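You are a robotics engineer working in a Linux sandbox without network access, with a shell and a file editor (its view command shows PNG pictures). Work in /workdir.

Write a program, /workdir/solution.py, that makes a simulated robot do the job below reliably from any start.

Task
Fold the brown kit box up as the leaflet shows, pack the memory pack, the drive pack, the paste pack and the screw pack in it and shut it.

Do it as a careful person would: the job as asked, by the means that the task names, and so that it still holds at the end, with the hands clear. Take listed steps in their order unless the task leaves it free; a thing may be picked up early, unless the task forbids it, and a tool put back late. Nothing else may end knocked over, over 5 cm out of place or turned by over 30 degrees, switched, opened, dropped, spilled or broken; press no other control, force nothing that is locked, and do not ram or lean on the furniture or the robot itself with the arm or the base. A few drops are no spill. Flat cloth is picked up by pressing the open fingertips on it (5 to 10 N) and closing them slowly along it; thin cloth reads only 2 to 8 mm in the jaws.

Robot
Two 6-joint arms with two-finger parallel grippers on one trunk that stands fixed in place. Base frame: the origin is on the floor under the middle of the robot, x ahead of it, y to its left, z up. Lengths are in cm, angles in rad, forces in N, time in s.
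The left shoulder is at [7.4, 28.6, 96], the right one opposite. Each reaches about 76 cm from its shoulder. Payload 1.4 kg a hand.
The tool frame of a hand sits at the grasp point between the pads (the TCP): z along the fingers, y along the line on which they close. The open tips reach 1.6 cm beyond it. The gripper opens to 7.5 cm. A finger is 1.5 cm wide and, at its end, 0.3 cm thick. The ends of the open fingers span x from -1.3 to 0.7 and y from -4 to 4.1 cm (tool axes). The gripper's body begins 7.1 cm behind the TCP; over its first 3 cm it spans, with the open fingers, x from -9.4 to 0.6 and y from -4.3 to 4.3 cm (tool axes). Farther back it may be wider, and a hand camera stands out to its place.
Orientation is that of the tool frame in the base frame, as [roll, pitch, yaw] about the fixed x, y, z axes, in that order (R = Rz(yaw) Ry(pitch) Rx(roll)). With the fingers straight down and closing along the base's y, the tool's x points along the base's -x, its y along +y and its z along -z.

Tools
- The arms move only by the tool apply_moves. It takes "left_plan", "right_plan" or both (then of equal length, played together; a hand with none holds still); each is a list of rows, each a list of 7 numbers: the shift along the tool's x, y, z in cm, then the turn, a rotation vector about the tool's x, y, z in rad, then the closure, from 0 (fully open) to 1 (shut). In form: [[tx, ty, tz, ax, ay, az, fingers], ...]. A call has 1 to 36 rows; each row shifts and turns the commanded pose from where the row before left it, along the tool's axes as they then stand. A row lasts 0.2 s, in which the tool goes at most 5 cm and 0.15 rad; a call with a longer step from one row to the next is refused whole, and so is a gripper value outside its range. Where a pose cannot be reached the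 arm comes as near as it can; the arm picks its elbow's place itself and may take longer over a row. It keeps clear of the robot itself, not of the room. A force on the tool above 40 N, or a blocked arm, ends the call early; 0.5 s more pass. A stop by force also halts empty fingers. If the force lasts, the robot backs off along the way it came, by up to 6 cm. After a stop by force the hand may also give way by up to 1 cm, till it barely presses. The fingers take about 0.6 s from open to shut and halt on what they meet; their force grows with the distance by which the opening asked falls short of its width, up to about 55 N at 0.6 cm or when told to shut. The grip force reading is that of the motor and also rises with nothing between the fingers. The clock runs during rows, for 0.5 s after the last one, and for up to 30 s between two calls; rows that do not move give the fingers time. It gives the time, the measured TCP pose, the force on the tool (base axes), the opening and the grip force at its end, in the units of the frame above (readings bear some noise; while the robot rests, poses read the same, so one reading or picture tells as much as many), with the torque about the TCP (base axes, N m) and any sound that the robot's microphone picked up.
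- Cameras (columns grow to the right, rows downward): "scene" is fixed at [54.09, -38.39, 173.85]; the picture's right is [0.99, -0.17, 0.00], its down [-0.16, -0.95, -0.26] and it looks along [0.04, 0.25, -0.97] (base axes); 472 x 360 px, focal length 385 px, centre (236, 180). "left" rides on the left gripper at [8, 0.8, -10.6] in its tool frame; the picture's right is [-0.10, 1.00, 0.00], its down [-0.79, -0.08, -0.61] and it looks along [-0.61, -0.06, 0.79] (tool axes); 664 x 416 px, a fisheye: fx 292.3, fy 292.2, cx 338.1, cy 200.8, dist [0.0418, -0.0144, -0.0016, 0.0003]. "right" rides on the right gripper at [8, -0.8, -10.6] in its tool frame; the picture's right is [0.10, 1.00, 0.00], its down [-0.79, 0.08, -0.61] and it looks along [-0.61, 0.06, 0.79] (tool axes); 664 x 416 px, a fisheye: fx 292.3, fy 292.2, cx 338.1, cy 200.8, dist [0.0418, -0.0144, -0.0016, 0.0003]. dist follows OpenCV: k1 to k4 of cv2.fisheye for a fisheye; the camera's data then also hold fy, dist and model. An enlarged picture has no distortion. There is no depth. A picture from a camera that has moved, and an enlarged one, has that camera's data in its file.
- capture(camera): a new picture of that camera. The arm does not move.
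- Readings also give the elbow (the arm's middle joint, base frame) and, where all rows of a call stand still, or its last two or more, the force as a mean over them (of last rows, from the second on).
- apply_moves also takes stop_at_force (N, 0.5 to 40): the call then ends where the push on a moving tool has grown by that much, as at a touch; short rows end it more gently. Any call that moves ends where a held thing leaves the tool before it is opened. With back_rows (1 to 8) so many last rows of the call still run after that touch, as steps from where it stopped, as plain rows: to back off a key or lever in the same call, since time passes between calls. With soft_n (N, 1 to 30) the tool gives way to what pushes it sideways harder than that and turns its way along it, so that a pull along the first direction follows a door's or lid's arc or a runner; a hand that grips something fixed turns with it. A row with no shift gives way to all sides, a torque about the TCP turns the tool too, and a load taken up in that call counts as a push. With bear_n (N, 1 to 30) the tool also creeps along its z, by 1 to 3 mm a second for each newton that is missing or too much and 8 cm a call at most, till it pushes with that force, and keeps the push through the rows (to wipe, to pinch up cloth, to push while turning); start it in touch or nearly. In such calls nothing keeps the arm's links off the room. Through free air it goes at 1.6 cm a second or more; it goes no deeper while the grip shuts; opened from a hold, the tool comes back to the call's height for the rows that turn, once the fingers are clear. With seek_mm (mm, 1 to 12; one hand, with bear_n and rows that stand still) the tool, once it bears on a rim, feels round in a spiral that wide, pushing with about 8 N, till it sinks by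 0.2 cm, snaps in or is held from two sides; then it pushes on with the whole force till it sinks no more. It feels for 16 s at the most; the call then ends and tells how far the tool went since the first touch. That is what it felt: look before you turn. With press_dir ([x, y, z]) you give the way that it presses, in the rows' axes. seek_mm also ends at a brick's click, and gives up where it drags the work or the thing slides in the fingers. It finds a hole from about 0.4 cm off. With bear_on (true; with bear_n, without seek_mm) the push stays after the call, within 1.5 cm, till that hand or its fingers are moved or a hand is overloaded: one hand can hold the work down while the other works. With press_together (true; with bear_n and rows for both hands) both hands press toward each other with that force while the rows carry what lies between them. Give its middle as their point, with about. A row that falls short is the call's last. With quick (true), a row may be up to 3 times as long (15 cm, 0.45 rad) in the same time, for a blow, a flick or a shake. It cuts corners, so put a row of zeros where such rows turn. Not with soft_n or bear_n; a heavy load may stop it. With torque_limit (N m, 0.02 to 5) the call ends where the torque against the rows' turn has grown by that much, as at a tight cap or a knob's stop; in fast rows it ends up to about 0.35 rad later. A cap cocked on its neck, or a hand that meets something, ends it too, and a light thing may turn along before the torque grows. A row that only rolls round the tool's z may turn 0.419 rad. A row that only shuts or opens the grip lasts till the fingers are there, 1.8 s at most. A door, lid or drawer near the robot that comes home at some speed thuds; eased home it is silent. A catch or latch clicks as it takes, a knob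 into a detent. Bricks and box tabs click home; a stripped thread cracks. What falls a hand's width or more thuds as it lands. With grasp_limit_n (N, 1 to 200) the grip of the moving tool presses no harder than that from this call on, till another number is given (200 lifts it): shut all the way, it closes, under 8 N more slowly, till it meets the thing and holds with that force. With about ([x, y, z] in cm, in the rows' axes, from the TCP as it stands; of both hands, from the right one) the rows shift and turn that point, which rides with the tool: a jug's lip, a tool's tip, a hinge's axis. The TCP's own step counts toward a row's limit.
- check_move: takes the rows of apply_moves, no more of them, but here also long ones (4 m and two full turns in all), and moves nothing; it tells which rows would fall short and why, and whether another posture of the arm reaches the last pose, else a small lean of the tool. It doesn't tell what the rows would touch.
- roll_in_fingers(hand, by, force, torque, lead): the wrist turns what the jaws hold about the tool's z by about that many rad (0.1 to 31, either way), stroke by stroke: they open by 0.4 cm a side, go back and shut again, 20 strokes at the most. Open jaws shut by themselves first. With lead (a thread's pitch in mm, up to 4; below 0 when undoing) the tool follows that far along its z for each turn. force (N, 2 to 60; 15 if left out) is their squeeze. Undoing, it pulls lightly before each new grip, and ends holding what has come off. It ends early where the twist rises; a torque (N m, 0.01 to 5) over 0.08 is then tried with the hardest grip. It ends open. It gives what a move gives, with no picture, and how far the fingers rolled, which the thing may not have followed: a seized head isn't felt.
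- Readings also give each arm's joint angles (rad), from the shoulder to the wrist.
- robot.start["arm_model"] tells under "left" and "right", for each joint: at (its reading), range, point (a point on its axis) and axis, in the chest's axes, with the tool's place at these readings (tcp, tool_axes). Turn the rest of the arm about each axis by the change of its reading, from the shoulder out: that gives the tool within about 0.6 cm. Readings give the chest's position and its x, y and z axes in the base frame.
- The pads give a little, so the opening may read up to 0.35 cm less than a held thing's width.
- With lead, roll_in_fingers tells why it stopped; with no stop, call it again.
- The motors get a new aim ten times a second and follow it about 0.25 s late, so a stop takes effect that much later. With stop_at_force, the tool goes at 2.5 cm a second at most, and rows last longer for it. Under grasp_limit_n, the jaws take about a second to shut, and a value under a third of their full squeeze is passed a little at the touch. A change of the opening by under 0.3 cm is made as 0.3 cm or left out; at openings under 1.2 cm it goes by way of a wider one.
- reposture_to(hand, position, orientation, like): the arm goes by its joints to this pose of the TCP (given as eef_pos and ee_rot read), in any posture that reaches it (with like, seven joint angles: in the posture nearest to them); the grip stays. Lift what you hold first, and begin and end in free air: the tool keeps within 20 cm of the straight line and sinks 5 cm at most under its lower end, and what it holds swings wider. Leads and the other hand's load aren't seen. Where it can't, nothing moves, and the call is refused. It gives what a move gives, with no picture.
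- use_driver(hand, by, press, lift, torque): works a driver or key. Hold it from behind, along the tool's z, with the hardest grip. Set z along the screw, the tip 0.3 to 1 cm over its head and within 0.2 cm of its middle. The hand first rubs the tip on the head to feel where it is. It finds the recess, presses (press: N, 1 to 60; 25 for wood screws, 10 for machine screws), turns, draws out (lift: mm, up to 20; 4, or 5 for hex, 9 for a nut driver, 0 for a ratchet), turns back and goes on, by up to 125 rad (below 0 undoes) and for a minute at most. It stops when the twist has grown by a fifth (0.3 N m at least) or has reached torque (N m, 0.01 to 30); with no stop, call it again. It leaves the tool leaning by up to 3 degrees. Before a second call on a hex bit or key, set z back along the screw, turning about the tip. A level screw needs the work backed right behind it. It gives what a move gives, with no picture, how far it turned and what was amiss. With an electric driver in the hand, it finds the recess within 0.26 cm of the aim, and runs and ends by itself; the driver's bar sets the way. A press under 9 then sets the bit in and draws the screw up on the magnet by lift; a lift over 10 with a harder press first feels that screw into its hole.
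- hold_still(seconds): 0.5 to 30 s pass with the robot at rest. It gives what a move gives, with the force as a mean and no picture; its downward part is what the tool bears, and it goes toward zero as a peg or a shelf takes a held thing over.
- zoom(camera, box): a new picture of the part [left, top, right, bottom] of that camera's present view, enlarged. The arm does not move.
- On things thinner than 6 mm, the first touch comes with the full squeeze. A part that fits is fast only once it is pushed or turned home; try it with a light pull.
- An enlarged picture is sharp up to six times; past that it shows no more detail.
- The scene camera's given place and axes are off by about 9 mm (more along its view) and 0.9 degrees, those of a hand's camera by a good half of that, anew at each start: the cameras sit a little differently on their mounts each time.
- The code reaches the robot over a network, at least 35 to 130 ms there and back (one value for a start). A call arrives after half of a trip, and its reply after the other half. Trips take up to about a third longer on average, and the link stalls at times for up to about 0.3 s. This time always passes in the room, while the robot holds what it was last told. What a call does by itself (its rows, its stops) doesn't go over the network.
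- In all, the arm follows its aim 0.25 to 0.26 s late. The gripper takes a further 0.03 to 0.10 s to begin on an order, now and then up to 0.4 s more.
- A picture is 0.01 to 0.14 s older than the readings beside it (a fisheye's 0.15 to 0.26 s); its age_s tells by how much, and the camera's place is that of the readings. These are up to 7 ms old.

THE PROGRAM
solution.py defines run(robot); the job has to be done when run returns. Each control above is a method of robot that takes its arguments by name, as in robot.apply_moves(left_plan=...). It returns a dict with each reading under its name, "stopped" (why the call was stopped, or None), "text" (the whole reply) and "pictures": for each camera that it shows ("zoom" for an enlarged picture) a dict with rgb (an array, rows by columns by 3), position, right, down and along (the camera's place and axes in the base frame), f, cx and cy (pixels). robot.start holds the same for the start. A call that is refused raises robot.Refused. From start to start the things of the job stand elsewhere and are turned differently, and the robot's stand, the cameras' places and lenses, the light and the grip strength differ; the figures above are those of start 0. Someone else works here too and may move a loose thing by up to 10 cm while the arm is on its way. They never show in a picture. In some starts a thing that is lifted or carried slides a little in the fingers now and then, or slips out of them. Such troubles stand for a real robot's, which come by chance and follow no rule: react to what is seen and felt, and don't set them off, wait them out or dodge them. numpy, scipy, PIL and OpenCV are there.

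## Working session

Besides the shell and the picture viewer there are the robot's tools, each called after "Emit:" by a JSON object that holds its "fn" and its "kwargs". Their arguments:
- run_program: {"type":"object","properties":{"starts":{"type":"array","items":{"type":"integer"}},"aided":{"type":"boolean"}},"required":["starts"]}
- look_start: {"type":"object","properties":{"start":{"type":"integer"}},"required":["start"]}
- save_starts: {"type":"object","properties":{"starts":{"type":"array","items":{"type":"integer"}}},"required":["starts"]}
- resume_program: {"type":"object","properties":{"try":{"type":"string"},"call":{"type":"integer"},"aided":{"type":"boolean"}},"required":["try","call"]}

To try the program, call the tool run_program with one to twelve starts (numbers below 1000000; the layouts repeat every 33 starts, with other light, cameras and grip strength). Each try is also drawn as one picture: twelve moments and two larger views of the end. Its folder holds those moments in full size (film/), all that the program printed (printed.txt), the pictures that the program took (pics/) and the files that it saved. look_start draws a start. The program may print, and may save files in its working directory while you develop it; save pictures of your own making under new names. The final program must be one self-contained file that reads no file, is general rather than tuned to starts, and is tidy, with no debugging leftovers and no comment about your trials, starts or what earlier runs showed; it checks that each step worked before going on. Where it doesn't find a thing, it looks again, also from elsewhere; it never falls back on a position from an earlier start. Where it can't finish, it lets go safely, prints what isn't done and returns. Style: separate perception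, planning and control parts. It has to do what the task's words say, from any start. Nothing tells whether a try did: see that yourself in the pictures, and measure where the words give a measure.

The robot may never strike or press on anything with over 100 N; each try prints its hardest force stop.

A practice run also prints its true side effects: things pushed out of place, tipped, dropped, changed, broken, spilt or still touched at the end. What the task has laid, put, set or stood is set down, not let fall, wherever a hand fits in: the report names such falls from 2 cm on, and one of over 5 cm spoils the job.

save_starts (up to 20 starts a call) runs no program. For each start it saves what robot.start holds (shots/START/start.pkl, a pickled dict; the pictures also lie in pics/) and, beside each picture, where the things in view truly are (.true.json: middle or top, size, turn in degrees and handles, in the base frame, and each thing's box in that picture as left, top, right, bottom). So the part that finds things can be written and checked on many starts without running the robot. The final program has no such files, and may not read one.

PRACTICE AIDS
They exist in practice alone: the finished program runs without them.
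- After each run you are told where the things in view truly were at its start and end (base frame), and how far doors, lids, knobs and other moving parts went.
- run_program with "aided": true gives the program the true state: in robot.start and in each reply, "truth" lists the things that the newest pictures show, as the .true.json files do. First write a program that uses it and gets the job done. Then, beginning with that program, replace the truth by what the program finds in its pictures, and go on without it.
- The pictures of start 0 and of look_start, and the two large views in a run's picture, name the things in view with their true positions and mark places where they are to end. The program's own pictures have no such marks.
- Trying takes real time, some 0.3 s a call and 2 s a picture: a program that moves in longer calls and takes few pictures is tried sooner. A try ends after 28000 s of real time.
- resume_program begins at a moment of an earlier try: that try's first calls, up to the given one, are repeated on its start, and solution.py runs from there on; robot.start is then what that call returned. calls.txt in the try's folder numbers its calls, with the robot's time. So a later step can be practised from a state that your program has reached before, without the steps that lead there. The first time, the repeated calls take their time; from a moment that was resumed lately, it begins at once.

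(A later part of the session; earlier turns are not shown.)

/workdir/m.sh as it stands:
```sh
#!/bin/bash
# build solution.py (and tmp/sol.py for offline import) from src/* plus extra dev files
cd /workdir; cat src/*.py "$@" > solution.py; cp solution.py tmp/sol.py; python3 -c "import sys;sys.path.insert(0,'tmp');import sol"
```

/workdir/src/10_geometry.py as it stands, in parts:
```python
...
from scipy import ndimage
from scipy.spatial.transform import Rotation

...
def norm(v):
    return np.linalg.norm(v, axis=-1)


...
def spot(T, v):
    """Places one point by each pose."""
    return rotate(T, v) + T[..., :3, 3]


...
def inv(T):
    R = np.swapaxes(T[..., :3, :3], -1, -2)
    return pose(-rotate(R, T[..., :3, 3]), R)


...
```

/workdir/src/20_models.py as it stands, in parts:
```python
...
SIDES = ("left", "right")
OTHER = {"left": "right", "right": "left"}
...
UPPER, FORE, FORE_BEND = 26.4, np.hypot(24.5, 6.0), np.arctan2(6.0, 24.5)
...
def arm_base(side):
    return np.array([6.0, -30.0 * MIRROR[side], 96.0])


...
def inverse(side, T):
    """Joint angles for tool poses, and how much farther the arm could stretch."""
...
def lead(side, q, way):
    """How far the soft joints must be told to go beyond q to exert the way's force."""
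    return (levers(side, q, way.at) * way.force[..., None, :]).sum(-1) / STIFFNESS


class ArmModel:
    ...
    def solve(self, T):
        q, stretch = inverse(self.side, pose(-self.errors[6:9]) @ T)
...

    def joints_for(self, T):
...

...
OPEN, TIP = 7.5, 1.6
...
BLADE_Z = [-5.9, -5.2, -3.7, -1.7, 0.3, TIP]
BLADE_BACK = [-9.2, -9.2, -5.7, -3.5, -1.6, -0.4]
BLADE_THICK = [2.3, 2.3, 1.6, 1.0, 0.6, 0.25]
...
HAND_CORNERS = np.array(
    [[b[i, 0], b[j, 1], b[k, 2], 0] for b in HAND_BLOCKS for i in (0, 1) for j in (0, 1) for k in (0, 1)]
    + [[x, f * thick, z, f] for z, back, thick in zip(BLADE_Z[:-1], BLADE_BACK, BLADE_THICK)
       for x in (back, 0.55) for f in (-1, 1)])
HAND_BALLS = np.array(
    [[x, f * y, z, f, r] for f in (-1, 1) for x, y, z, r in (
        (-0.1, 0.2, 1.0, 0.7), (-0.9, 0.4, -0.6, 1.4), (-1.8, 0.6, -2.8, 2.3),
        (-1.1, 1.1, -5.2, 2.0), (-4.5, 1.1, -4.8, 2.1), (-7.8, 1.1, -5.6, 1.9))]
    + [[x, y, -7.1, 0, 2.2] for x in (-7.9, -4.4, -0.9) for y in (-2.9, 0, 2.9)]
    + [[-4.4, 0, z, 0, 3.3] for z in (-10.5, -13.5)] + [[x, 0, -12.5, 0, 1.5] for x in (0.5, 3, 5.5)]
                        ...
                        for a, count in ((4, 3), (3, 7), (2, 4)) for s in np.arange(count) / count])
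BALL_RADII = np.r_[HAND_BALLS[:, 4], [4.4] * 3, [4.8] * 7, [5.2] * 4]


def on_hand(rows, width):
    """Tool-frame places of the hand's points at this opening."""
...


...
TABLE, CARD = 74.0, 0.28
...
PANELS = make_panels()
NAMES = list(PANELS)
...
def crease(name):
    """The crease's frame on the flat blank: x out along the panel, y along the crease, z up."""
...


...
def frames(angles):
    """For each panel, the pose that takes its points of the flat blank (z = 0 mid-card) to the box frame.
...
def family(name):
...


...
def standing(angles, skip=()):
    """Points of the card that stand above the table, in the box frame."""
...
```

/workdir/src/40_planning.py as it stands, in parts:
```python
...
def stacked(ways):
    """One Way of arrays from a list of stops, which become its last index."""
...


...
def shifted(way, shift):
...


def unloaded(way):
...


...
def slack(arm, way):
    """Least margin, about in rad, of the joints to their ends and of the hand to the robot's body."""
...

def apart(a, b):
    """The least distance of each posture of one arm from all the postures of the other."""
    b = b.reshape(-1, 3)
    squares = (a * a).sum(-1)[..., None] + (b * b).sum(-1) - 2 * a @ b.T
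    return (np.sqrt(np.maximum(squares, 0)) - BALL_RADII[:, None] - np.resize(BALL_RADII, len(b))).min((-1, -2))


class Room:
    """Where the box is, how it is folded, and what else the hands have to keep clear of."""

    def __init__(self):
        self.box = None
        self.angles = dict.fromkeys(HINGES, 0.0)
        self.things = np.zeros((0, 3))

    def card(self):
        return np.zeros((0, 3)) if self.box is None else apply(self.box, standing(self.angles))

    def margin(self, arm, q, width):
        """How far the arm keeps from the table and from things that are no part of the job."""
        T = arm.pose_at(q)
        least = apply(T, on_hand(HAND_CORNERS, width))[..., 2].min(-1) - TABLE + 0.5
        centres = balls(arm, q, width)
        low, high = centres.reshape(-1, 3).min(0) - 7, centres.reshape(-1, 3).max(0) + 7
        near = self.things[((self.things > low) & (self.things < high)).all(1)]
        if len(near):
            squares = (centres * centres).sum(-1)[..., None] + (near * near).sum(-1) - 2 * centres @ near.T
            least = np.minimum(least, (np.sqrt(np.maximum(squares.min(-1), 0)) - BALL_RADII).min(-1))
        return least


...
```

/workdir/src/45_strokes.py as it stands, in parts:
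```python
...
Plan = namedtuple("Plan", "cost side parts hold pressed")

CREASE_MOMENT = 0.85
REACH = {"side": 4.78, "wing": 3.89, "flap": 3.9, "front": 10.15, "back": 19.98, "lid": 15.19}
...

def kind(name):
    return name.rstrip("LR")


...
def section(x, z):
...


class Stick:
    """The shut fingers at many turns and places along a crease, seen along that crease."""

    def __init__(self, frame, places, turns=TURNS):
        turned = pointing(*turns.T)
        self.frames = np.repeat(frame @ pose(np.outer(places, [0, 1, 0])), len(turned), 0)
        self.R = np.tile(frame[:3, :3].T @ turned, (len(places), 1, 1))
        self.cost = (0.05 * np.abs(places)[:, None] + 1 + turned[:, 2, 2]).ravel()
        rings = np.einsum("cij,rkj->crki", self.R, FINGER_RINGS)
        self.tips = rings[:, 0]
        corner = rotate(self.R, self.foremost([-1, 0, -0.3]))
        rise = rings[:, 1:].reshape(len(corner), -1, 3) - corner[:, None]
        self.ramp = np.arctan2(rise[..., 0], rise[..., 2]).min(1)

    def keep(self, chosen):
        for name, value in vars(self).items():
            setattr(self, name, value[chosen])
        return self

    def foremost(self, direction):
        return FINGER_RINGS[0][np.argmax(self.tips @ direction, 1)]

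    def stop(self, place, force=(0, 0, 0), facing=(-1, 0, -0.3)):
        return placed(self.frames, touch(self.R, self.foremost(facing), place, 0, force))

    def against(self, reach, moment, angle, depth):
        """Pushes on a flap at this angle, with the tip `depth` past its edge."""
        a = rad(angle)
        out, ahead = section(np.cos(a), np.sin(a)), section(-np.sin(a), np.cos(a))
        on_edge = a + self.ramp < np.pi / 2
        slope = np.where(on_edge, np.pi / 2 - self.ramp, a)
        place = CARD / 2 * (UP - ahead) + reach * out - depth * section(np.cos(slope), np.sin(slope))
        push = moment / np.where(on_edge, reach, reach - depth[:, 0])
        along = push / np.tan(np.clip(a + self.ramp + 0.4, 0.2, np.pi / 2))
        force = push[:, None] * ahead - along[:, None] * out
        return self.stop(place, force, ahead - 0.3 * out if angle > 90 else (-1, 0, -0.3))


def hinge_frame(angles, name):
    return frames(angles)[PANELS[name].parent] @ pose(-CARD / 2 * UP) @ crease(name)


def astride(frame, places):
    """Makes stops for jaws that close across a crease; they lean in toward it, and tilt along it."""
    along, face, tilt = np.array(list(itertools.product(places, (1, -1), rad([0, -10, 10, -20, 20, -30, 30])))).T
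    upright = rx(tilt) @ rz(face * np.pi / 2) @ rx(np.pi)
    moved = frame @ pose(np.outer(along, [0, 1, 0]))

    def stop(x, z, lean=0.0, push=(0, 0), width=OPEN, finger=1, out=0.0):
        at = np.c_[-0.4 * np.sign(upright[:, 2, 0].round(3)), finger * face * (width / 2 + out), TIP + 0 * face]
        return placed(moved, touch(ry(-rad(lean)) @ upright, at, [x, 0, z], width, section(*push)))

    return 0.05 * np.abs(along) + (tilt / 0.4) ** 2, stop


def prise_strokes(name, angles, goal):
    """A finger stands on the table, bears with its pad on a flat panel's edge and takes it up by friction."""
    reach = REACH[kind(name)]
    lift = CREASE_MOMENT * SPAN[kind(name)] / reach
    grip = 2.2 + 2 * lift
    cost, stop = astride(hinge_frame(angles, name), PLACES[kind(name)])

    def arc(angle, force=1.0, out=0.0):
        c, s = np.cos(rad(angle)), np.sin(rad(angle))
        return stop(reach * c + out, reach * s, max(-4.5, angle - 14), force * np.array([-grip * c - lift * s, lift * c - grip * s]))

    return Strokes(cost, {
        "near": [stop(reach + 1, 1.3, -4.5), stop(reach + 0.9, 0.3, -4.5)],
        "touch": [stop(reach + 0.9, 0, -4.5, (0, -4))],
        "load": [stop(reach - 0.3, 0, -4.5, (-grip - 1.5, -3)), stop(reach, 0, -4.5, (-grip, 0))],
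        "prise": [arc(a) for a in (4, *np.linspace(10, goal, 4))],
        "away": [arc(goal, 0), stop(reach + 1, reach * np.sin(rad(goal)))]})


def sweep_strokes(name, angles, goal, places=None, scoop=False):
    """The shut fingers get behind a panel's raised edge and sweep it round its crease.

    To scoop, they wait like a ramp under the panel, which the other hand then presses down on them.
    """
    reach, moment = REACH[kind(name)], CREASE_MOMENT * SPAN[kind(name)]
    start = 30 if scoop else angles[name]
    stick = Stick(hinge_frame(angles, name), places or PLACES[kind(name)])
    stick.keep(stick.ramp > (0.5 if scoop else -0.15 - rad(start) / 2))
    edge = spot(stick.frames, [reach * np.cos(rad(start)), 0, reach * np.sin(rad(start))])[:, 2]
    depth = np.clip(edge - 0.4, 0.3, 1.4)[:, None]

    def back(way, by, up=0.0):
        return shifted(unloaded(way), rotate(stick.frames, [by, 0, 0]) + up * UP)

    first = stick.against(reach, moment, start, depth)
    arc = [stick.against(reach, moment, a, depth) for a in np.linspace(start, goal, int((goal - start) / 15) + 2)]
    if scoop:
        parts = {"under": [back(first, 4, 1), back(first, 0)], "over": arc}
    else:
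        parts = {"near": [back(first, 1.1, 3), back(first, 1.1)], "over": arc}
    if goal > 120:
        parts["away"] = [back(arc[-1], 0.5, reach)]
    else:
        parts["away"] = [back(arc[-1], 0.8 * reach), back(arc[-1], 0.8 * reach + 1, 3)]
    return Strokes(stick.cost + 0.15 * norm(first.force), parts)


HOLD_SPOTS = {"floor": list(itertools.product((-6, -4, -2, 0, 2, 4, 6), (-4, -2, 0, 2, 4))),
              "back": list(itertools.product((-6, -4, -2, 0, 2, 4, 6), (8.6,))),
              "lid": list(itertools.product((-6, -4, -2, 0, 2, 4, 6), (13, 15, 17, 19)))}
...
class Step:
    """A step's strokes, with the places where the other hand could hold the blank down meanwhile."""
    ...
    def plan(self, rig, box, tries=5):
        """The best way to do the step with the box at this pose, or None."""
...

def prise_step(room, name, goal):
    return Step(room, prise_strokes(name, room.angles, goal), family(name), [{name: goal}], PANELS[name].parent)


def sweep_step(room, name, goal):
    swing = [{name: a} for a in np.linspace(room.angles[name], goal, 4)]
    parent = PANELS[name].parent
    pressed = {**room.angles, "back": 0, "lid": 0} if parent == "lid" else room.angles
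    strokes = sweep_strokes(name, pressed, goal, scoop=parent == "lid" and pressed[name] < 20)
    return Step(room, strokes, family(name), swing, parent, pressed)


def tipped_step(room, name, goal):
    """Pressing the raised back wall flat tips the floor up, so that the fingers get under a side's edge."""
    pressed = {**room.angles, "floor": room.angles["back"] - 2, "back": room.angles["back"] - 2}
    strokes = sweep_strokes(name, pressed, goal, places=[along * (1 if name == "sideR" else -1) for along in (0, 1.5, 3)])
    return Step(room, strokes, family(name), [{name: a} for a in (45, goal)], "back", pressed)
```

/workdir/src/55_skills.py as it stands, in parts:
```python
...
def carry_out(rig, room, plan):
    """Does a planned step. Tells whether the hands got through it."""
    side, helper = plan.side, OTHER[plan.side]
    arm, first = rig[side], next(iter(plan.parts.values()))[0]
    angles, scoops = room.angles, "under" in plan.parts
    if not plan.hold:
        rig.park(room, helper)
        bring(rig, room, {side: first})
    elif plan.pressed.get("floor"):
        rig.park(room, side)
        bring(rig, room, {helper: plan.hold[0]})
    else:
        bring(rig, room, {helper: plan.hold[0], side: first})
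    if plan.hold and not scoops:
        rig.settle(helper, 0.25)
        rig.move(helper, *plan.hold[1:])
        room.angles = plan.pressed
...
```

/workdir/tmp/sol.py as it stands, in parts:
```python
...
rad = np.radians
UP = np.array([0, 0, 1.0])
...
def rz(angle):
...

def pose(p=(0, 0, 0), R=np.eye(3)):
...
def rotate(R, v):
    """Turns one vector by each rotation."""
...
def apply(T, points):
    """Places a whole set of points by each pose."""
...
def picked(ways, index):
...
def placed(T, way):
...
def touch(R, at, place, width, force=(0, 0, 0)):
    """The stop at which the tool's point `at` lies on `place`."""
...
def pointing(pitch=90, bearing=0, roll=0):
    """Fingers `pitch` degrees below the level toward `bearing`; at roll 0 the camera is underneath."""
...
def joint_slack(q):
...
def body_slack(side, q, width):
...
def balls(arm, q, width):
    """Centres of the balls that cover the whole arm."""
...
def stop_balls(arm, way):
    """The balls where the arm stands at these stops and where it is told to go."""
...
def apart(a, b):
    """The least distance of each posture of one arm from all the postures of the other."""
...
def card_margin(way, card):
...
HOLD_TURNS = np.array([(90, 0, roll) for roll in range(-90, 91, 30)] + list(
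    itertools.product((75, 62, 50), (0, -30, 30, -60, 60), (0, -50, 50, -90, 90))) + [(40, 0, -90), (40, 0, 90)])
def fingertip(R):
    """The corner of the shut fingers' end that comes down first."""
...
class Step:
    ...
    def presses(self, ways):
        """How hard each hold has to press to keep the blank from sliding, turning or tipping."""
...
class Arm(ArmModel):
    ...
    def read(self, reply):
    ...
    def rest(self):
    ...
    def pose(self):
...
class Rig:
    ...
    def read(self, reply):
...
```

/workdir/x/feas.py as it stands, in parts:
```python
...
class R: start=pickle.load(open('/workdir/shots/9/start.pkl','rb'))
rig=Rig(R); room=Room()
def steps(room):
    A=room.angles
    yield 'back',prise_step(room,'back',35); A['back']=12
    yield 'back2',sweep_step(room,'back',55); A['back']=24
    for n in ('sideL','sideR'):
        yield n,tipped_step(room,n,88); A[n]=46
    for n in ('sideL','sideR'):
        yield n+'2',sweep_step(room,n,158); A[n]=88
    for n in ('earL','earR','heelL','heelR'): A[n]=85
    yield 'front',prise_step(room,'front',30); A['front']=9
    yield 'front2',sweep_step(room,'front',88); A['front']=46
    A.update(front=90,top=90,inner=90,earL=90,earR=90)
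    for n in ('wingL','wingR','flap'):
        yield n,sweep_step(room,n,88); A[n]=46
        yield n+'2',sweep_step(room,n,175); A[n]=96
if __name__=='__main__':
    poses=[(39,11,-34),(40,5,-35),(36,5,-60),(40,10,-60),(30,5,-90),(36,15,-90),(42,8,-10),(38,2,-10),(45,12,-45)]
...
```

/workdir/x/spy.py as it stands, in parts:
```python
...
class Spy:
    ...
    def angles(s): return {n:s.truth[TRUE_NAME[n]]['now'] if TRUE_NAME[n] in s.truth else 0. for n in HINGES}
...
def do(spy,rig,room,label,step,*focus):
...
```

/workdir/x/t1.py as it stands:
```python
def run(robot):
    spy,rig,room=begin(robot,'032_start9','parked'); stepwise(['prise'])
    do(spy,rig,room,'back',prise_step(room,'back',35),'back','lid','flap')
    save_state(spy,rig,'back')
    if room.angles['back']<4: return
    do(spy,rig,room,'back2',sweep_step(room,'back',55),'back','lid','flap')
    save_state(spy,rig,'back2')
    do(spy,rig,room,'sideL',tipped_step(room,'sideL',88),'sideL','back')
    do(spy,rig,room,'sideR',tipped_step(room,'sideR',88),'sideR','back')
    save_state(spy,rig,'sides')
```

Emit:
{"fn": "resume_program", "kwargs": {"try": "032_start9", "call": 14, "aided": true}}

```text
start 9: the program ran to its end; ended at 53 s after 19 calls; force stops 0; side effects: none; picture: runs/036_start9/film.png
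truly, at the start (base frame, cm): brown kit box middle [45.8, 12.2, 74.1], turned -29.0 degrees; memory pack middle [63.8, -6.5, 75.2], turned -46.0 degrees; brown kit box inside top [45.9, 12.3, 74.3], turned -29.0 degrees; drive pack middle [68.8, -1.6, 75.2], turned -46.0 degrees; paste pack middle [58.7, -11.3, 75.3], turned -46.0 degrees; screw pack middle [53.8, -15.9, 75.3], turned -46.0 degrees; brown kit box left front ear middle [31.5, 10.2, 74.1], turned to -0.0 degrees (shut 90.0, open 0.0); brown kit box left side middle [35.8, 17.8, 74.1], turned to 0.0 degrees (shut 90.0, open 0.0); brown kit box front wall middle [41.7, 4.7, 74.1], turned to -0.0 degrees (shut 90.0, open 0.0); brown kit box wall top middle [40.3, 2.3, 74.1], turned to -0.0 degrees (shut 90.0, open 0.0); brown kit box inner wall middle [39.0, -0.1, 74.1], turned to -0.0 degrees (shut 90.0, open 0.0); brown kit box left back ear middle [39.9, 25.2, 74.1], turned to 0.0 degrees (shut 90.0, open 0.0); brown kit box back wall middle [50.0, 19.7, 74.1], turned to -0.0 degrees (shut 90.0, open 0.0); brown kit box right front ear middle [51.7, -1.1, 74.1], turned to -0.0 degrees (shut 90.0, open 0.0); brown kit box left lid wing middle [45.0, 32.0, 74.1], turned to 0.0 degrees (shut 90.0, open 0.0); brown kit box right side middle [55.9, 6.5, 74.1], turned to 0.0 degrees (shut 90.0, open 0.0)
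truly, at the end (base frame, cm): brown kit box middle [39.0, 10.9, 74.2], turned -35.0 degrees; memory pack middle [63.8, -6.5, 75.2], turned -46.0 degrees; brown kit box inside top [39.1, 11.1, 74.3], turned -35.0 degrees; drive pack middle [68.8, -1.6, 75.2], turned -46.0 degrees; paste pack middle [58.7, -11.3, 75.3], turned -46.0 degrees; screw pack middle [53.8, -15.9, 75.3], turned -46.0 degrees; brown kit box left side middle [29.5, 17.6, 74.2], turned to 0.0 degrees (shut 90.0, open 0.0); brown kit box left front ear middle [24.5, 10.4, 74.2], turned to 0.3 degrees (shut 90.0, open 0.0); brown kit box front wall middle [34.1, 3.9, 74.2], turned to 0.3 degrees (shut 90.0, open 0.0); brown kit box wall top middle [32.5, 1.7, 74.2], turned to 0.0 degrees (shut 90.0, open 0.0); brown kit box lid flap middle [52.8, 30.8, 75.3], turned to 0.9 degrees (shut 90.0, open 0.0); brown kit box inner wall middle [31.0, -0.6, 74.2], turned to 0.0 degrees (shut 90.0, open 0.0); brown kit box lid middle [48.5, 24.6, 74.6], turned to 4.9 degrees (shut 90.0, open 0.0); brown kit box left back ear middle [34.4, 24.5, 74.2], turned to 0.0 degrees (shut 90.0, open 0.0); brown kit box back wall middle [43.9, 18.0, 74.1], turned to -0.0 degrees (shut 90.0, open 0.0); brown kit box left lid wing middle [40.0, 30.8, 74.7], turned to 0.0 degrees (shut 90.0, open 0.0)
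truly, parts that move: brown kit box left front ear turns from 90 (shut) to 0 (open) degrees: -0 at the start, -0 to 0.3 on the way, 0.3 at the end; brown kit box left side turns from 90 (shut) to 0 (open) degrees: 0 at the start, 0 to 0 on the way, 0 at the end; brown kit box front wall turns from 90 (shut) to 0 (open) degrees: -0 at the start, -0 to 0.3 on the way, 0.3 at the end; brown kit box wall top turns from 90 (shut) to 0 (open) degrees: -0 at the start, -0 to -0 on the way, 0 at the end; brown kit box inner wall turns from 90 (shut) to 0 (open) degrees: -0 at the start, -0 to -0 on the way, 0 at the end; brown kit box left back ear turns from 90 (shut) to 0 (open) degrees: 0 at the start, 0 to 0 on the way, 0 at the end; brown kit box back wall turns from 90 (shut) to 0 (open) degrees: -0 at the start, -0 to -0 on the way, -0 at the end; brown kit box right front ear turns from 90 (shut) to 0 (open) degrees: -0 at the start, -0 to -0 on the way, 0 at the end
back left cost 1.7 z [ 0.17 -0.08 -0.98] ('hold', array([-6., -4.]), np.float64(-15.0))
   hold    miss [-0.18 -0.15 -0.36] felt [  0.1  -0.2 -14.3] w0.0 [39.0,11.0,-34] 
   near    miss [-0.14  0.03 -0.03] felt [0.2 0.1 0.1] w7.5 [39.0,11.0,-34] 
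   touch   miss [-0.23 -0.18 -0.16] felt [ 0.3  0.1 -3.9] w7.5 [39.0,11.0,-34] 
   load    miss [-0.14 -0.29 -0.01] felt [ 0.4 -3.3 -0.6] w7.5 [39.0,11.0,-34] 
   . 1.23 74.10 miss [-0.1  -0.26 -0.22] felt [ 0.2 -3.5  0.7] w7.5 [39.0,11.0,-34] lid=2
   . 3.31 74.10 miss [-0.13 -0.11 -0.22] felt [ 0.1 -3.5  0.9] w7.5 [39.0,11.0,-35] lid=5
   . 6.13 74.10 miss [-0.02 -0.11 -0.22] felt [ 0.2 -3.6  0.1] w7.5 [39.0,11.0,-35] lid=10 flap=2
   . 8.81 74.10 miss [-0.01 -0.11 -0.26] felt [-0.2 -3.9  0. ] w7.5 [39.0,10.9,-35] lid=15 flap=4
   . 11.30 74.10 miss [ 0.06 -0.28 -0.3 ] felt [-0.2 -3.3 -0.7] w7.5 [39.0,10.9,-35] lid=25 flap=4
   prise   miss [ 0.06 -0.28 -0.3 ] felt [-0.2 -3.3 -0.7] w7.5 [39.0,10.9,-35] lid=25 flap=4
   away    miss [-0.03 -0.07 -0.01] felt [-0.  0. -0.] w7.5 [39.0,10.9,-35] lid=5
 -> True [39.0,10.9,-35] lid=5
# back call 33
```

```bash
cd /workdir
python3 - <<'E'
p='src/45_strokes.py'; s=open(p).read()
a=s.index('CREASE_MOMENT'); b=s.index('def kind')
s=s[:a]+'''CREASE_MOMENT = 1.2
REACH = {"side": 4.78, "wing": 3.89, "flap": 3.9, "front": 10.15, "floor": 22.47}
SPAN = {"side": 11.7, "wing": 10.0, "flap": 16.4, "front": 18.3, "floor": 21.0}
PLACES = {"side": (0, -2, 2, -4, 4), "wing": (0,), "flap": (0, -3, 3, -5, 5), "front": (0, -1.8, 1.8),
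          "floor": (0, -1.8, 1.8)}
TURNS = np.array([(90, 0, roll) for roll in range(0, 360, 15)] + list(
    itertools.product((80, 68, 56, 45, 35), range(0, 360, 30), range(0, 360, 30))))


def finger_rings(finger):
    """Corners of three sections through the shut fingers (0) or through one of the open ones (-1, 1)."""
    def across(thick):
        return finger * np.array([OPEN / 2, OPEN / 2 + thick]) if finger else (-thick, thick)

    return [[[x, y, z] for y in across(np.interp(z, BLADE_Z, BLADE_THICK))
             for x in (0.42, np.interp(z, BLADE_Z, BLADE_BACK))] for z in (TIP, 0.3, -1.0)]


FINGER_RINGS = np.array([finger_rings(finger) for finger in (0, 1, -1)])


'''+s[b:]
a=s.index('class Stick'); b=s.index('def astride')
s=s[:a]+'''class Stick:
    """The shut fingers, or one open finger's pad, at many turns and places along a crease, seen along it."""

    def __init__(self, frame, places):
        turned = pointing(*TURNS.T)
        along, finger, turn_index = (a.ravel() for a in np.meshgrid(places, (0, 1, -1), range(len(turned))))
        self.frames = frame @ pose(np.outer(along, [0, 1, 0]))
        self.R = frame[:3, :3].T @ turned[turn_index]
        self.cost = 0.05 * np.abs(along) + 1 + turned[turn_index, 2, 2]
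        self.width, self.corners = OPEN * np.abs(finger), FINGER_RINGS[finger, 0]
        self.friction = np.where(finger, 0.6, 0.35)
        rings = np.einsum("cij,crkj->crki", self.R, FINGER_RINGS[finger])
        rise = rings[:, 1:].reshape(len(along), -1, 3) - rotate(self.R, self.foremost([-1, 0, -0.3]))[:, None]
        self.ramp = np.arctan2(rise[..., 0], rise[..., 2]).min(1)
        pad = finger[:, None] * self.R[:, :, 1]
        self.keep((finger == 0) | ((pad[:, 0] > 0) & (np.abs(pad[:, 1]) < 0.52) & (pad[:, 2] < 0.02)))

    def keep(self, chosen):
        for name, value in vars(self).items():
            setattr(self, name, value[chosen])

    def foremost(self, direction):
        reach = self.corners @ (np.asarray(direction, float) @ self.R)[..., None]
        return self.corners[np.arange(len(reach)), reach[..., 0].argmax(1)]

    def against(self, reach, moment, angle, depth):
        """Pushes on a flap at this angle, with the tip `depth` past its edge."""
        a = rad(angle)
        out, ahead = section(np.cos(a), np.sin(a)), section(-np.sin(a), np.cos(a))
        on_edge = a + self.ramp < np.pi / 2
        slope = np.where(on_edge, np.pi / 2 - self.ramp, a)
        place = CARD / 2 * (UP - ahead) + reach * out - depth[:, None] * section(np.cos(slope), np.sin(slope))
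        push = moment / np.where(on_edge, reach, reach - depth)
        along = push / np.tan(np.clip(a + self.ramp + self.friction, 0.2, np.pi / 2))
        at = self.foremost(ahead - 0.3 * out if angle > 90 else [-1, 0, -0.3])
        return placed(self.frames, touch(self.R, at, place, self.width, np.outer(push, ahead) - np.outer(along, out)))


def hinge_frame(angles, name):
    """A crease's frame on the underside of the card; the floor's is the back wall's crease, seen from there."""
    if name == "floor":
        return crease("back") @ pose(R=rz(np.pi))
    return frames(angles)[PANELS[name].parent] @ pose(-CARD / 2 * UP) @ crease(name)


'''+s[b:]
s=s.replace("depth = np.clip(edge - 0.4, 0.3, 1.4)[:, None]","depth = np.clip(edge - 0.4, 0.3, 1.4)")
s=s.replace("max(-4.5, angle - 14)","np.clip(angle - 14, -4.5, goal - 21)")
s=s.replace("grip = 2.2 + 2 * lift","grip = 2 + 1.8 * lift")
s=s.replace("start = 30 if scoop","start = 25 if scoop")
a=s.index('def prise_step')
s=s[:a]+'''def tipped(angles):
    """Pressing the raised back wall or lid flat tips the floor up."""
    return {**angles, "floor": angles["back"] - 2, "back": angles["back"] - 2}


def prise_step(room, name, goal):
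    strokes = prise_strokes(name, room.angles, goal)
    if name == "floor":
        return Step(room, strokes, NAMES, [{"floor": goal, "back": goal}], "back")
    return Step(room, strokes, family(name), [{name: goal}], "floor")


def sweep_step(room, name, goal):
    flat, places, held = room.angles[name] < 20, PLACES[kind(name)], PANELS[name].parent
    if kind(name) == "side" and flat:
        places, held = np.array([0, 1.5, 3]) * PANELS[name].out[0], "back"
    pressed = room.angles if held == "floor" else tipped(room.angles)
    strokes = sweep_strokes(name, pressed, goal, places, scoop=held == "lid" and flat)
    return Step(room, strokes, family(name), [{name: a} for a in np.linspace(pressed[name], goal, 4)], held, pressed)
'''
s=s.replace("places=None, scoop=False","places, scoop").replace("places or PLACES[kind(name)]","places")
open(p,'w').write(s)
p='src/55_skills.py'; s=open(p).read()
s=s.replace('''elif plan.pressed.get("floor"):''','''elif plan.pressed.get("floor") and not scoops:''')
open(p,'w').write(s)
p='x/feas.py'; s=open(p).read()
s=s.replace("""    yield 'back',prise_step(room,'back',35); A['back']=12
    yield 'back2',sweep_step(room,'back',55); A['back']=24
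""","""    yield 'floor',prise_step(room,'floor',46); A['back']=19
""").replace("tipped_step","sweep_step")
open(p,'w').write(s)
E
./m.sh x/spy.py x/t1.py; cd x; python3 feas.py
```

```text
              (39, 11, -34)   (40, 5, -35)   (36, 5, -60)  (40, 10, -60)   (30, 5, -90)  (36, 15, -90)   (42, 8, -10)   (38, 2, -10)  (45, 12, -45)Traceback (most recent call last):
  File "/workdir/x/feas.py", line 22, in <module>
    for n,s in steps(room):
               ~~~~~^^^^^^
  File "/workdir/x/feas.py", line 7, in steps
    yield 'floor',prise_step(room,'floor',46); A['back']=19
                  ~~~~~~~~~~^^^^^^^^^^^^^^^^^
  File "/workdir/tmp/sol.py", line 779, in prise_step
    return Step(room, strokes, NAMES, [{"floor": goal, "back": goal}], "back")
  File "/workdir/tmp/sol.py", line 702, in __init__
    self.still = standing(self.pressed, skip=moving)
                 ~~~~~~~~^^^^^^^^^^^^^^^^^^^^^^^^^^^
  File "/workdir/tmp/sol.py", line 350, in standing
    points = card_points(angles, [name for name in NAMES if name not in skip])
  File "/workdir/tmp/sol.py", line 345, in card_points
    return np.vstack([apply(F[name], PANEL_POINTS[name]) for name in names])
           ~~~~~~~~~^^^^^^^^^^^^^^^^^^^^^^^^^^^^^^^^^^^^^^^^^^^^^^^^^^^^^^^^
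    return _nx.concatenate(arrs, 0, dtype=dtype, casting=casting)
           ~~~~~~~~~~~~~~~^^^^^^^^^^^^^^^^^^^^^^^^^^^^^^^^^^^^^^^
ValueError: need at least one array to concatenate
```

```bash
cd /workdir; sed -i 's/return Step(room, strokes, NAMES, \[{"floor"/return Step(room, strokes, ["front", "top", "inner"], [{"floor"/' src/45_strokes.py; sed -i 's/strokes, \["front", "top", "inner"\], \[/strokes, family("front"), [/' src/45_strokes.py; ./m.sh x/spy.py x/t1.py; cd x; python3 feas.py
```

```text
              (39, 11, -34)   (40, 5, -35)   (36, 5, -60)  (40, 10, -60)   (30, 5, -90)  (36, 15, -90)   (42, 8, -10)   (38, 2, -10)  (45, 12, -45)
floor    42               -              -              -              -              -              -              -         r  3.0              - 0.5s
sideL   846          l  2.2         l  2.2         l  1.9         l  1.9         l  1.8         l  1.8         r  1.8         r  1.9              - 0.7s
sideR   855          r  1.9         r  1.9         r  1.7         r  1.8         r  1.8         r  1.8         l  3.2         r  2.4         r  1.9 0.6s
sideL2 2730          l  1.4         l  1.4         l  1.6         l  1.6         l  2.5         l  1.6              -              -         l  1.6 4.1s
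sideR2 2730               -         r  1.6         r  1.7         r  1.4              -              -         l  1.6         r  1.5         r  1.5 4.6s
front    42          r  1.7         r  1.7         r  1.9              -              -              -         r  1.8         r  1.6              - 1.2s
front2 1041          r  2.1         r  1.6              -              -              -              -         r  1.5         r  1.3              - 5.4s
wingL    37          l  2.0         l  1.9         l  1.8         l  1.9         l  1.7         l  1.8         l  2.3              -              - 0.4s
wingL2  509          l  1.8         l  1.7         l  2.0              -         l  1.6         l  1.7         l  2.2         l  1.8              - 2.5s
wingR    37               -              -         r  1.9              -         r  1.8         r  1.9              -              -              - 0.2s
wingR2  509               -              -         r  1.6         r  1.9         r  1.5         r  1.7              -              -              - 1.7s
flap    185               -              -              -              -              -              -              -         l  2.7              - 0.4s
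flap2  2545               -              -              -              -              -              -              -              -              - 2.8s
```

```bash
cd /workdir/x; cat > why.py <<'E'
from feas import *
def slack_parts(arm,way):
    q,stretch=arm.solve(way.pose); told=q+lead(arm.side,q,way)
    return np.array([.15*stretch,joint_slack(q),joint_slack(told),.3*(told[...,2]-FORE_BEND),.08+.1*body_slack(arm.side,q,way.width),.08+.1*body_slack(arm.side,told,way.width),.08+4*(.25-np.abs(told-q).max(-1))])
def why(s,box):
    ways=placed(box,s.ways)
    for side in SIDES:
        P=slack_parts(rig[side],ways); least=P.min((0,2)); ok=np.flatnonzero(least>.07)
        if not len(ok):
            i=least.argmax(); print('  ',side,'none; best',P[:,i].min(1).round(2),'at stop',P[:,i].min(0).argmin()); continue
        ok=ok[np.argsort(s.cost[ok]+6*np.maximum(0,.25-least[ok]))]; best=None
        for rank,i in enumerate(ok[:40]):
            own=picked(ways,i); pr=s.presses(picked(s.ways,i)); arm=rig[OTHER[side]]; rival=stop_balls(rig[side],own).reshape(-1,len(BALL_RADII),3)
            places=apply(box,s.holds); toward=places-arm_base(arm.side)
            Rr=(rz(np.arctan2(toward[:,1],toward[:,0]))[:,None]@pointing(*HOLD_TURNS.T)).reshape(-1,3,3); which=np.repeat(np.arange(len(places)),len(HOLD_TURNS))
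            W=touch(Rr,fingertip(Rr),places[which],0,-UP*pr[which,None]); Q=slack_parts(arm,W); k=np.flatnonzero(Q[:6].min(0)>.07)
            if not len(k): row=(0,rank,'no reach'); best=best or row; continue
            d=apart(balls(arm,arm.joints_for(W.pose[k]),W.width[k]),rival[::3]); c=card_margin(picked(W,k),apply(box,s.card))>.8; pw=(pr[which[k]]<22)&(Q[6,k]>.07)
            row=(int(((d>1)&c&pw).sum())*1000+int(((d>1)&c).sum()),rank,f'reach {len(k)} press {pw.sum()} minP {pr.min():.0f} apart {(d>1).sum()} card {c.sum()} a&c {((d>1)&c).sum()} a&p {((d>1)&pw).sum()} all {((d>1)&c&pw).sum()} maxd(c&p) {d[c&pw].max(initial=-9):.1f}')
            if best is None or row[0]>best[0]: best=row
        print('  ',side,len(ok),'ok; best rank',best[1],best[2])
if __name__=='__main__':
  for n,s in steps(room):
    if n in sys.argv[1:]:
      for x,y,a in [(39,11,-34),(38,4,-60),(42,8,-10)]: print(n,x,y,a); why(s,pose([x,y,74],rz(rad(a))))
E
python3 why.py floor flap flap2 sideR2
```

```text
Still running in the background as job /tmp/bash_jobs.1000/dedf2aa4c5ed (pid 4513).
```

```bash
cat /tmp/bash_jobs.1000/dedf2aa4c5ed/stdout; ps aux --sort=-%cpu | head -5; free -m
```

```text
USER       PID %CPU %MEM    VSZ   RSS TTY      STAT START   TIME COMMAND
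root         1  0.3  0.3  65868 13552 ?        S<Ll 04:59   0:39 /process_api --firecracker-init --addr 0.0.0.0:2024 --max-ws-buffer-size 32768 --block-local-connections --log-vsock-port 5002 --control-vsock-port 5001 --listen-vsock-port 2024 --tcp-readiness-only --auth-required
root      3907  0.2  0.0      0     0 ?        I    07:51   0:07 [kdamond.0]
               total        used        free      shared  buff/cache   available
Mem:            3984        1017        3026          13         129        2967
Swap:              0           0           0
```

```bash
cd /workdir; pkill -f why.py; python3 - <<'E'
p='src/10_geometry.py'; s=open(p).read()
s=s.replace("from scipy.spatial.transform import Rotation","from scipy.spatial import cKDTree\nfrom scipy.spatial.transform import Rotation")
open(p,'w').write(s)
p='src/20_models.py'; s=open(p).read()
s=s.replace("[5.2] * 4]\n","[5.2] * 4]\nKEY_BALLS = [2, 8, 12, 14, 18, 20, 21, 24, 27, 28, 30, 32, 34]\n")
open(p,'w').write(s)
p='src/45_strokes.py'; s=open(p).read()
a=s.index('HOLD_SPOTS = '); b=s.index('def tipped')
s=s[:a]+'''HOLD_SPOTS = {"floor": list(itertools.product((-6, -3, 0, 3, 6), (-3.5, 0, 3.5))),
              "back": list(itertools.product((-7, -4, -2, 0, 2, 4, 7), (8.6,))),
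              "lid": list(itertools.product((-7, -3.5, 0, 3.5, 7), (12.5, 15, 18)))}


def fingertip(R):
    """The corner of the shut fingers' end that comes down first."""
    return np.array([0.4, 0.25, TIP]) * np.where([True, True, False], -np.tanh(8 * R[..., 2, :]), 1)


def thinned(order, count):
    """The first few of a ranking, and ever fewer of the rest."""
    return order[np.unique(np.geomspace(1, len(order), count).round().astype(int)) - 1] if len(order) > count else order


def reachable(side, poses):
    q, stretch = inverse(side, poses)
    return np.minimum(joint_slack(q) + 0.03, stretch) > 0


class Step:
    """A step's strokes, and the ways in which the other hand could hold the blank down meanwhile."""

    def __init__(self, room, strokes, moving, swing, held, pressed=None):
        self.room, self.held = room, held
        self.pressed = pressed or room.angles
        self.names = [name for name, part in strokes.parts.items() for _ in part]
        ways = stacked([way for part in strokes.parts.values() for way in part])
        clear = apply(ways.pose, on_hand(HAND_CORNERS, ways.width))[..., 2].min((1, 2)) > 0.3
        self.ways, self.cost = picked(ways, clear), strokes.cost[clear]
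        self.keys = np.linspace(0, len(self.names) - 1, 4).round().astype(int)
        self.still, self.checked = standing(self.pressed, skip=moving), {}
        if held:
            self.spots = np.array([[*at, CARD] for at in HOLD_SPOTS[held]])
            R = np.tile(pointing(*TURNS[TURNS[:, 0] > 40].T), (len(self.spots), 1, 1))
            which = np.repeat(np.arange(len(self.spots)), len(R) // len(self.spots))
            holds = touch(R, fingertip(R), self.spots[which], 0, -UP)
            card = np.vstack([standing({**self.pressed, **change}) for change in [{}, *swing]])
            free = cKDTree(card).query(apply(holds.pose, on_hand(HAND_BALLS, 0)), distance_upper_bound=5)[0]
            clear = (free - HAND_BALLS[:, 4]).min(1) > 0.4
            clear &= apply(holds.pose, on_hand(HAND_CORNERS, 0))[..., 2].min(1) > 0.6
            self.holds, self.which = picked(holds, clear), which[clear]

    def presses(self, ways):
        """How hard a hold at each spot has to press to keep the blank from sliding, turning or tipping."""
        points, forces = spot(ways.pose, ways.at), ways.force
        twist = np.cross(points - self.spots[:, None], forces)[..., 2]
        need = (np.hypot(norm(forces[:, :2]), twist / 10) / 0.5 + np.maximum(forces[:, 2], 0)).max(1)
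        outline = PANELS[self.held].outline
        for axis, sign in itertools.product((0,) if self.held == "back" else (0, 1), (1, -1)):
            edge = (sign * outline[:, axis]).min()
            tipping = (forces[:, 2] * (sign * points[:, axis] - edge) - sign * forces[:, axis] * points[:, 2]).max()
            need = np.maximum(need, 1.3 * (tipping - 8) / (sign * self.spots[:, axis] - edge))
        return np.maximum(need, 7)

    def fits(self, i):
        if i not in self.checked:
            self.checked[i] = card_margin(picked(self.ways, i), self.still).min() > 0.25
        return self.checked[i]

    def workers(self, arm, box):
        """Numbers and costs of some strokes that this arm can do."""
        found = np.flatnonzero(reachable(arm.side, box @ self.ways.pose[:, self.keys]).all(1))
        least = slack(arm, placed(box, picked(self.ways, np.ix_(found, self.keys)))).min(1)
        cost = self.cost[found] + 6 * np.maximum(0, 0.25 - least)
        best = thinned(np.flatnonzero(least > 0.07)[np.argsort(cost[least > 0.07])], 60)
        good = slack(arm, placed(box, picked(self.ways, found[best]))).min(1) > 0.07
        return found[best[good]], cost[best[good]]

    def pairs(self, arm, helper, box, strokes, costs):
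        """Costs of these strokes, each with the hold that suits it best."""
        found = np.flatnonzero(reachable(helper.side, box @ self.holds.pose))
        holds = placed(box, picked(self.holds, found))
        q = helper.joints_for(holds.pose)
        ease = slack(helper, holds._replace(force=10 * holds.force))
        cost = 1 + holds.pose[:, 2, 2] + 4 * np.maximum(0, 0.3 - ease)
        best = thinned(np.flatnonzero(ease > 0.07)[np.argsort(cost[ease > 0.07])], 900)
        if not len(best):
            return []
        most = np.minimum(22, 0.245 / np.abs(lead(helper.side, q[best], picked(holds, best))).max(1))
        own = balls(helper, q[best], np.zeros(len(best)))
        options = []
        for i, stroke_cost in zip(strokes, costs):
            press = self.presses(picked(self.ways, i))[self.which[found[best]]]
            able = np.flatnonzero(press < most)
            rival = stop_balls(arm, placed(box, picked(self.ways, (i, self.keys))))[:, 1]
            distance = apart(own[able], rival, KEY_BALLS)
            total = stroke_cost + cost[best[able]] + press[able] / 10 + 0.3 * np.maximum(0, 5 - distance)
            for k in np.flatnonzero(distance > 1.5)[np.argsort(total[distance > 1.5])][:3]:
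                hold = picked(holds, best[able[k]])
                options.append((total[k], arm, i, hold._replace(force=press[able[k]] * hold.force)))
        return options

    def plan(self, rig, box):
        """The best way to do the step with the box at this pose, or None."""
        options = []
        for side in SIDES:
            strokes, costs = self.workers(rig[side], box)
            if not self.held:
                options += [(cost, rig[side], i, None) for i, cost in zip(strokes, costs)]
            elif len(strokes):
                options += self.pairs(rig[side], rig[OTHER[side]], box, strokes, costs)
        for cost, arm, i, hold in sorted(options, key=lambda option: option[0]):
            own, helper = placed(box, picked(self.ways, i)), rig[OTHER[arm.side]]
            if not self.fits(i) or self.room.margin(arm, arm.joints_for(own.pose), own.width).min() < 0.6:
                continue
            if hold and (slack(helper, hold) < 0.07 or self.room.margin(helper, helper.joints_for(hold.pose), 0.0) < 1
                         or apart(stop_balls(helper, hold), stop_balls(arm, own)).min() < 1):
                continue
            parts = {name: [] for name in self.names}
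            for k, name in enumerate(self.names):
                parts[name].append(picked(own, k))
            return Plan(cost, arm.side, parts, hold and self.pressing(box, hold), self.pressed)
        return None

    def pressing(self, box, hold):
        """The stops on which the holding hand comes down on its panel."""
        level = spot(inv(box) @ hold.pose, hold.at)
        raised = rotate(box, spot(frames(self.room.angles)[self.held], level - CARD / 2 * UP) - level)
        return [shifted(unloaded(hold), raised + 2 * UP), shifted(unloaded(hold), raised), unloaded(hold), hold]


'''+s[b:]
s=s.replace("""    reach, moment = REACH[kind(name)], CREASE_MOMENT * SPAN[kind(name)]
    start = 25 if scoop else angles[name]""","""    start = 25 if scoop else angles[name]
    reach, moment = REACH[kind(name)], (WORN_MOMENT if start > 30 else CREASE_MOMENT) * SPAN[kind(name)]""")
s=s.replace("CREASE_MOMENT = 1.2","CREASE_MOMENT, WORN_MOMENT = 1.2, 0.85")
s=s.replace("depth = np.clip(edge - 0.4, 0.3, 1.4)","depth = np.clip(edge - 0.4, 0.3, 0.7 + 0.12 * reach)")
open(p,'w').write(s)
p='src/40_planning.py'; s=open(p).read()
a=s.index('def apart'); b=s.index('class Room')
s=s[:a]+'''def apart(a, b, chosen=slice(None)):
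    """The least distance of each posture of one arm from all the postures of the other."""
    radii = BALL_RADII[chosen].astype(np.float32)
    a, b = a[..., chosen, :].astype(np.float32), b[..., chosen, :].astype(np.float32).reshape(-1, 3)
    squares = (a * a).sum(-1)[..., None] + (b * b).sum(-1) - 2 * (a.reshape(-1, 3) @ b.T).reshape(*a.shape[:-1], len(b))
    return ((np.sqrt(np.maximum(squares, 0)) - np.resize(radii, len(b))).min(-1) - radii).min(-1)


'''+s[b:]
open(p,'w').write(s)
E
./m.sh x/spy.py x/t1.py; cd x; export OPENBLAS_NUM_THREADS=1; timeout 200 python3 feas.py
```

```text
              (39, 11, -34)   (40, 5, -35)   (36, 5, -60)  (40, 10, -60)   (30, 5, -90)  (36, 15, -90)   (42, 8, -10)   (38, 2, -10)  (45, 12, -45)
floor    42               -              -              -         l  2.5              -              -         l  4.5              -              - 0.3s
sideL   848          l  2.1         l  1.9         l  1.8         l  1.9         l  1.7         l  1.8         r  1.9         r  2.0         l  2.2 1.7s
sideR   857          r  1.9         r  1.9         r  1.7         r  1.7         r  1.7         r  1.7         l  3.5         r  2.4         r  1.9 2.0s
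sideL2 2730          l  1.2         l  1.1         l  1.1         l  1.1         l  1.1         l  1.1         r  1.1         l  1.4         l  1.2 3.5s
sideR2 2730          r  1.2         r  1.1         r  1.1         r  1.1         r  1.1         r  1.1         l  1.4         r  1.2         r  1.2 3.6s
front    42          r  2.4         r  2.3         r  2.4         r  2.6              -              -         r  2.3         r  2.0         r  2.4 1.0s
front2 1041          r  1.3         r  1.3         r  1.4         r  1.4              -              -         r  1.2         r  1.2         r  1.3 2.1s
wingL    37          l  2.1         l  1.9         l  1.8         l  2.0         l  1.7         l  2.0         l  2.4              -              - 0.3s
wingL2  509          l  1.5         l  1.4         l  1.3         l  1.6         l  1.1         l  1.2         l  1.5         l  1.3              - 1.3s
wingR    37               -              -         r  2.1              -         r  1.7         r  1.8              -              -              - 0.2s
wingR2  509          l  2.9         r  2.4         r  1.3         r  2.0         r  1.1         r  1.3         l  2.1         l  1.3              - 1.2s
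flap    185               -         l  4.1              -              -              -              -         l  3.5         l  2.7              - 0.2s
flap2  2545          l  2.6         l  2.4         l  2.6         l  3.3         l  2.8         l  4.0         l  2.1         l  2.0              - 1.2s
```

```bash
cd /workdir/x; cat > why.py <<'E'
from feas import *
def slack_parts(arm,way):
    q,stretch=arm.solve(way.pose); told=q+lead(arm.side,q,way)
    return np.array([.15*stretch,joint_slack(q),joint_slack(told),.3*(told[...,2]-FORE_BEND),.08+.1*body_slack(arm.side,q,way.width),.08+.1*body_slack(arm.side,told,way.width),.08+4*(.25-np.abs(told-q).max(-1))])
def why(s,box):
    ways=placed(box,s.ways)
    for side in SIDES:
        P=slack_parts(rig[side],ways); least=P.min((0,2)); ok=np.flatnonzero(least>.07); i=least.argmax()
        q=rig[side].joints_for(ways.pose[i]); k=P[:,i].min(0).argmin()
        w,c=s.workers(rig[side],box); pairs=s.pairs(rig[side],rig[OTHER[side]],box,w,c) if s.held and len(w) else []
        print('  ',side,len(ok),'best',P[:,i].min(1).round(2),'stop',k,s.names[k],q[k].round(1),'pairs',len(pairs),'P',s.presses(picked(s.ways,i)).min().round() if s.held else '')
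if __name__=='__main__':
  for n,s in steps(room):
    if n in sys.argv[1:]:
      for x,y,a in [(39,11,-34),(40,4,-45),(42,8,-10)]: print(n,x,y,a); why(s,pose([x,y,74],rz(rad(a))))
E
export OPENBLAS_NUM_THREADS=1; timeout 100 python3 why.py floor flap
```

```text
floor 39 11 -34
   left 9 best [1.32 0.49 0.49 0.35 0.4  0.38 0.65] stop 11 away [0.9 0.5 1.4 1.  1.6 0.3] pairs 0 P 11.0
   right 0 best [-0.56 -0.5  -0.5  -0.    0.08  0.08  0.56] stop 9 prise [ 1.1  1.3  0.2  2.   2.  -1.4] pairs 0 P 11.0
floor 40 4 -45
   left 10 best [1.21 0.66 0.66 0.34 0.4  0.36 0.66] stop 11 away [1.  0.5 1.4 0.9 1.6 0.2] pairs 2 P 11.0
   right 0 best [-0.3  -0.53 -0.53 -0.    0.19  0.17  0.49] stop 9 prise [ 0.9  1.3  0.2  2.1  1.5 -1.5] pairs 0 P 11.0
floor 42 8 -10
   left 7 best [1.28 0.75 0.75 0.35 0.63 0.55 0.61] stop 11 away [0.9 0.5 1.4 0.8 1.9 0.7] pairs 13 P 11.0
   right 0 best [ 0.67 -0.02 -0.03  0.25  0.48  0.46  0.72] stop 5 prise [ 0.9  0.6  2.2  0.   2.  -2.1] pairs 0 P 11.0
flap 39 11 -34
   left 10 best [1.11 0.58 0.48 0.32 1.65 1.44 0.56] stop 0 under [-0.4  1.   1.3  0.8  0.6 -0.5] pairs 0 P 16.0
   right 0 best [-5.89 -0.47 -0.62 -0.    0.69  0.57  0.33] stop 0 under [ 1.   1.5  0.2  2.   1.6 -1.6] pairs 0 P 16.0
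flap 40 4 -45
   left 3 best [0.45 0.58 0.48 0.2  2.29 2.05 0.58] stop 0 under [-0.2  1.2  0.9  0.9  0.6 -0.4] pairs 8 P 16.0
   right 0 best [-5.24 -0.48 -0.63 -0.    1.1   0.94  0.33] stop 0 under [0.8 1.5 0.2 2.  1.6 1.6] pairs 0 P 16.0
flap 42 8 -10
   left 58 best [3.16 0.59 0.56 0.56 1.06 0.9  0.57] stop 5 over [-0.5  0.5  2.3 -0.3  0.7  0.7] pairs 121 P 16.0
   right 0 best [-4.74 -0.31 -0.43 -0.   -0.13 -0.13  0.41] stop 0 under [1.2 1.5 0.2 1.8 2.5 1.1] pairs 0 P 16.0
```

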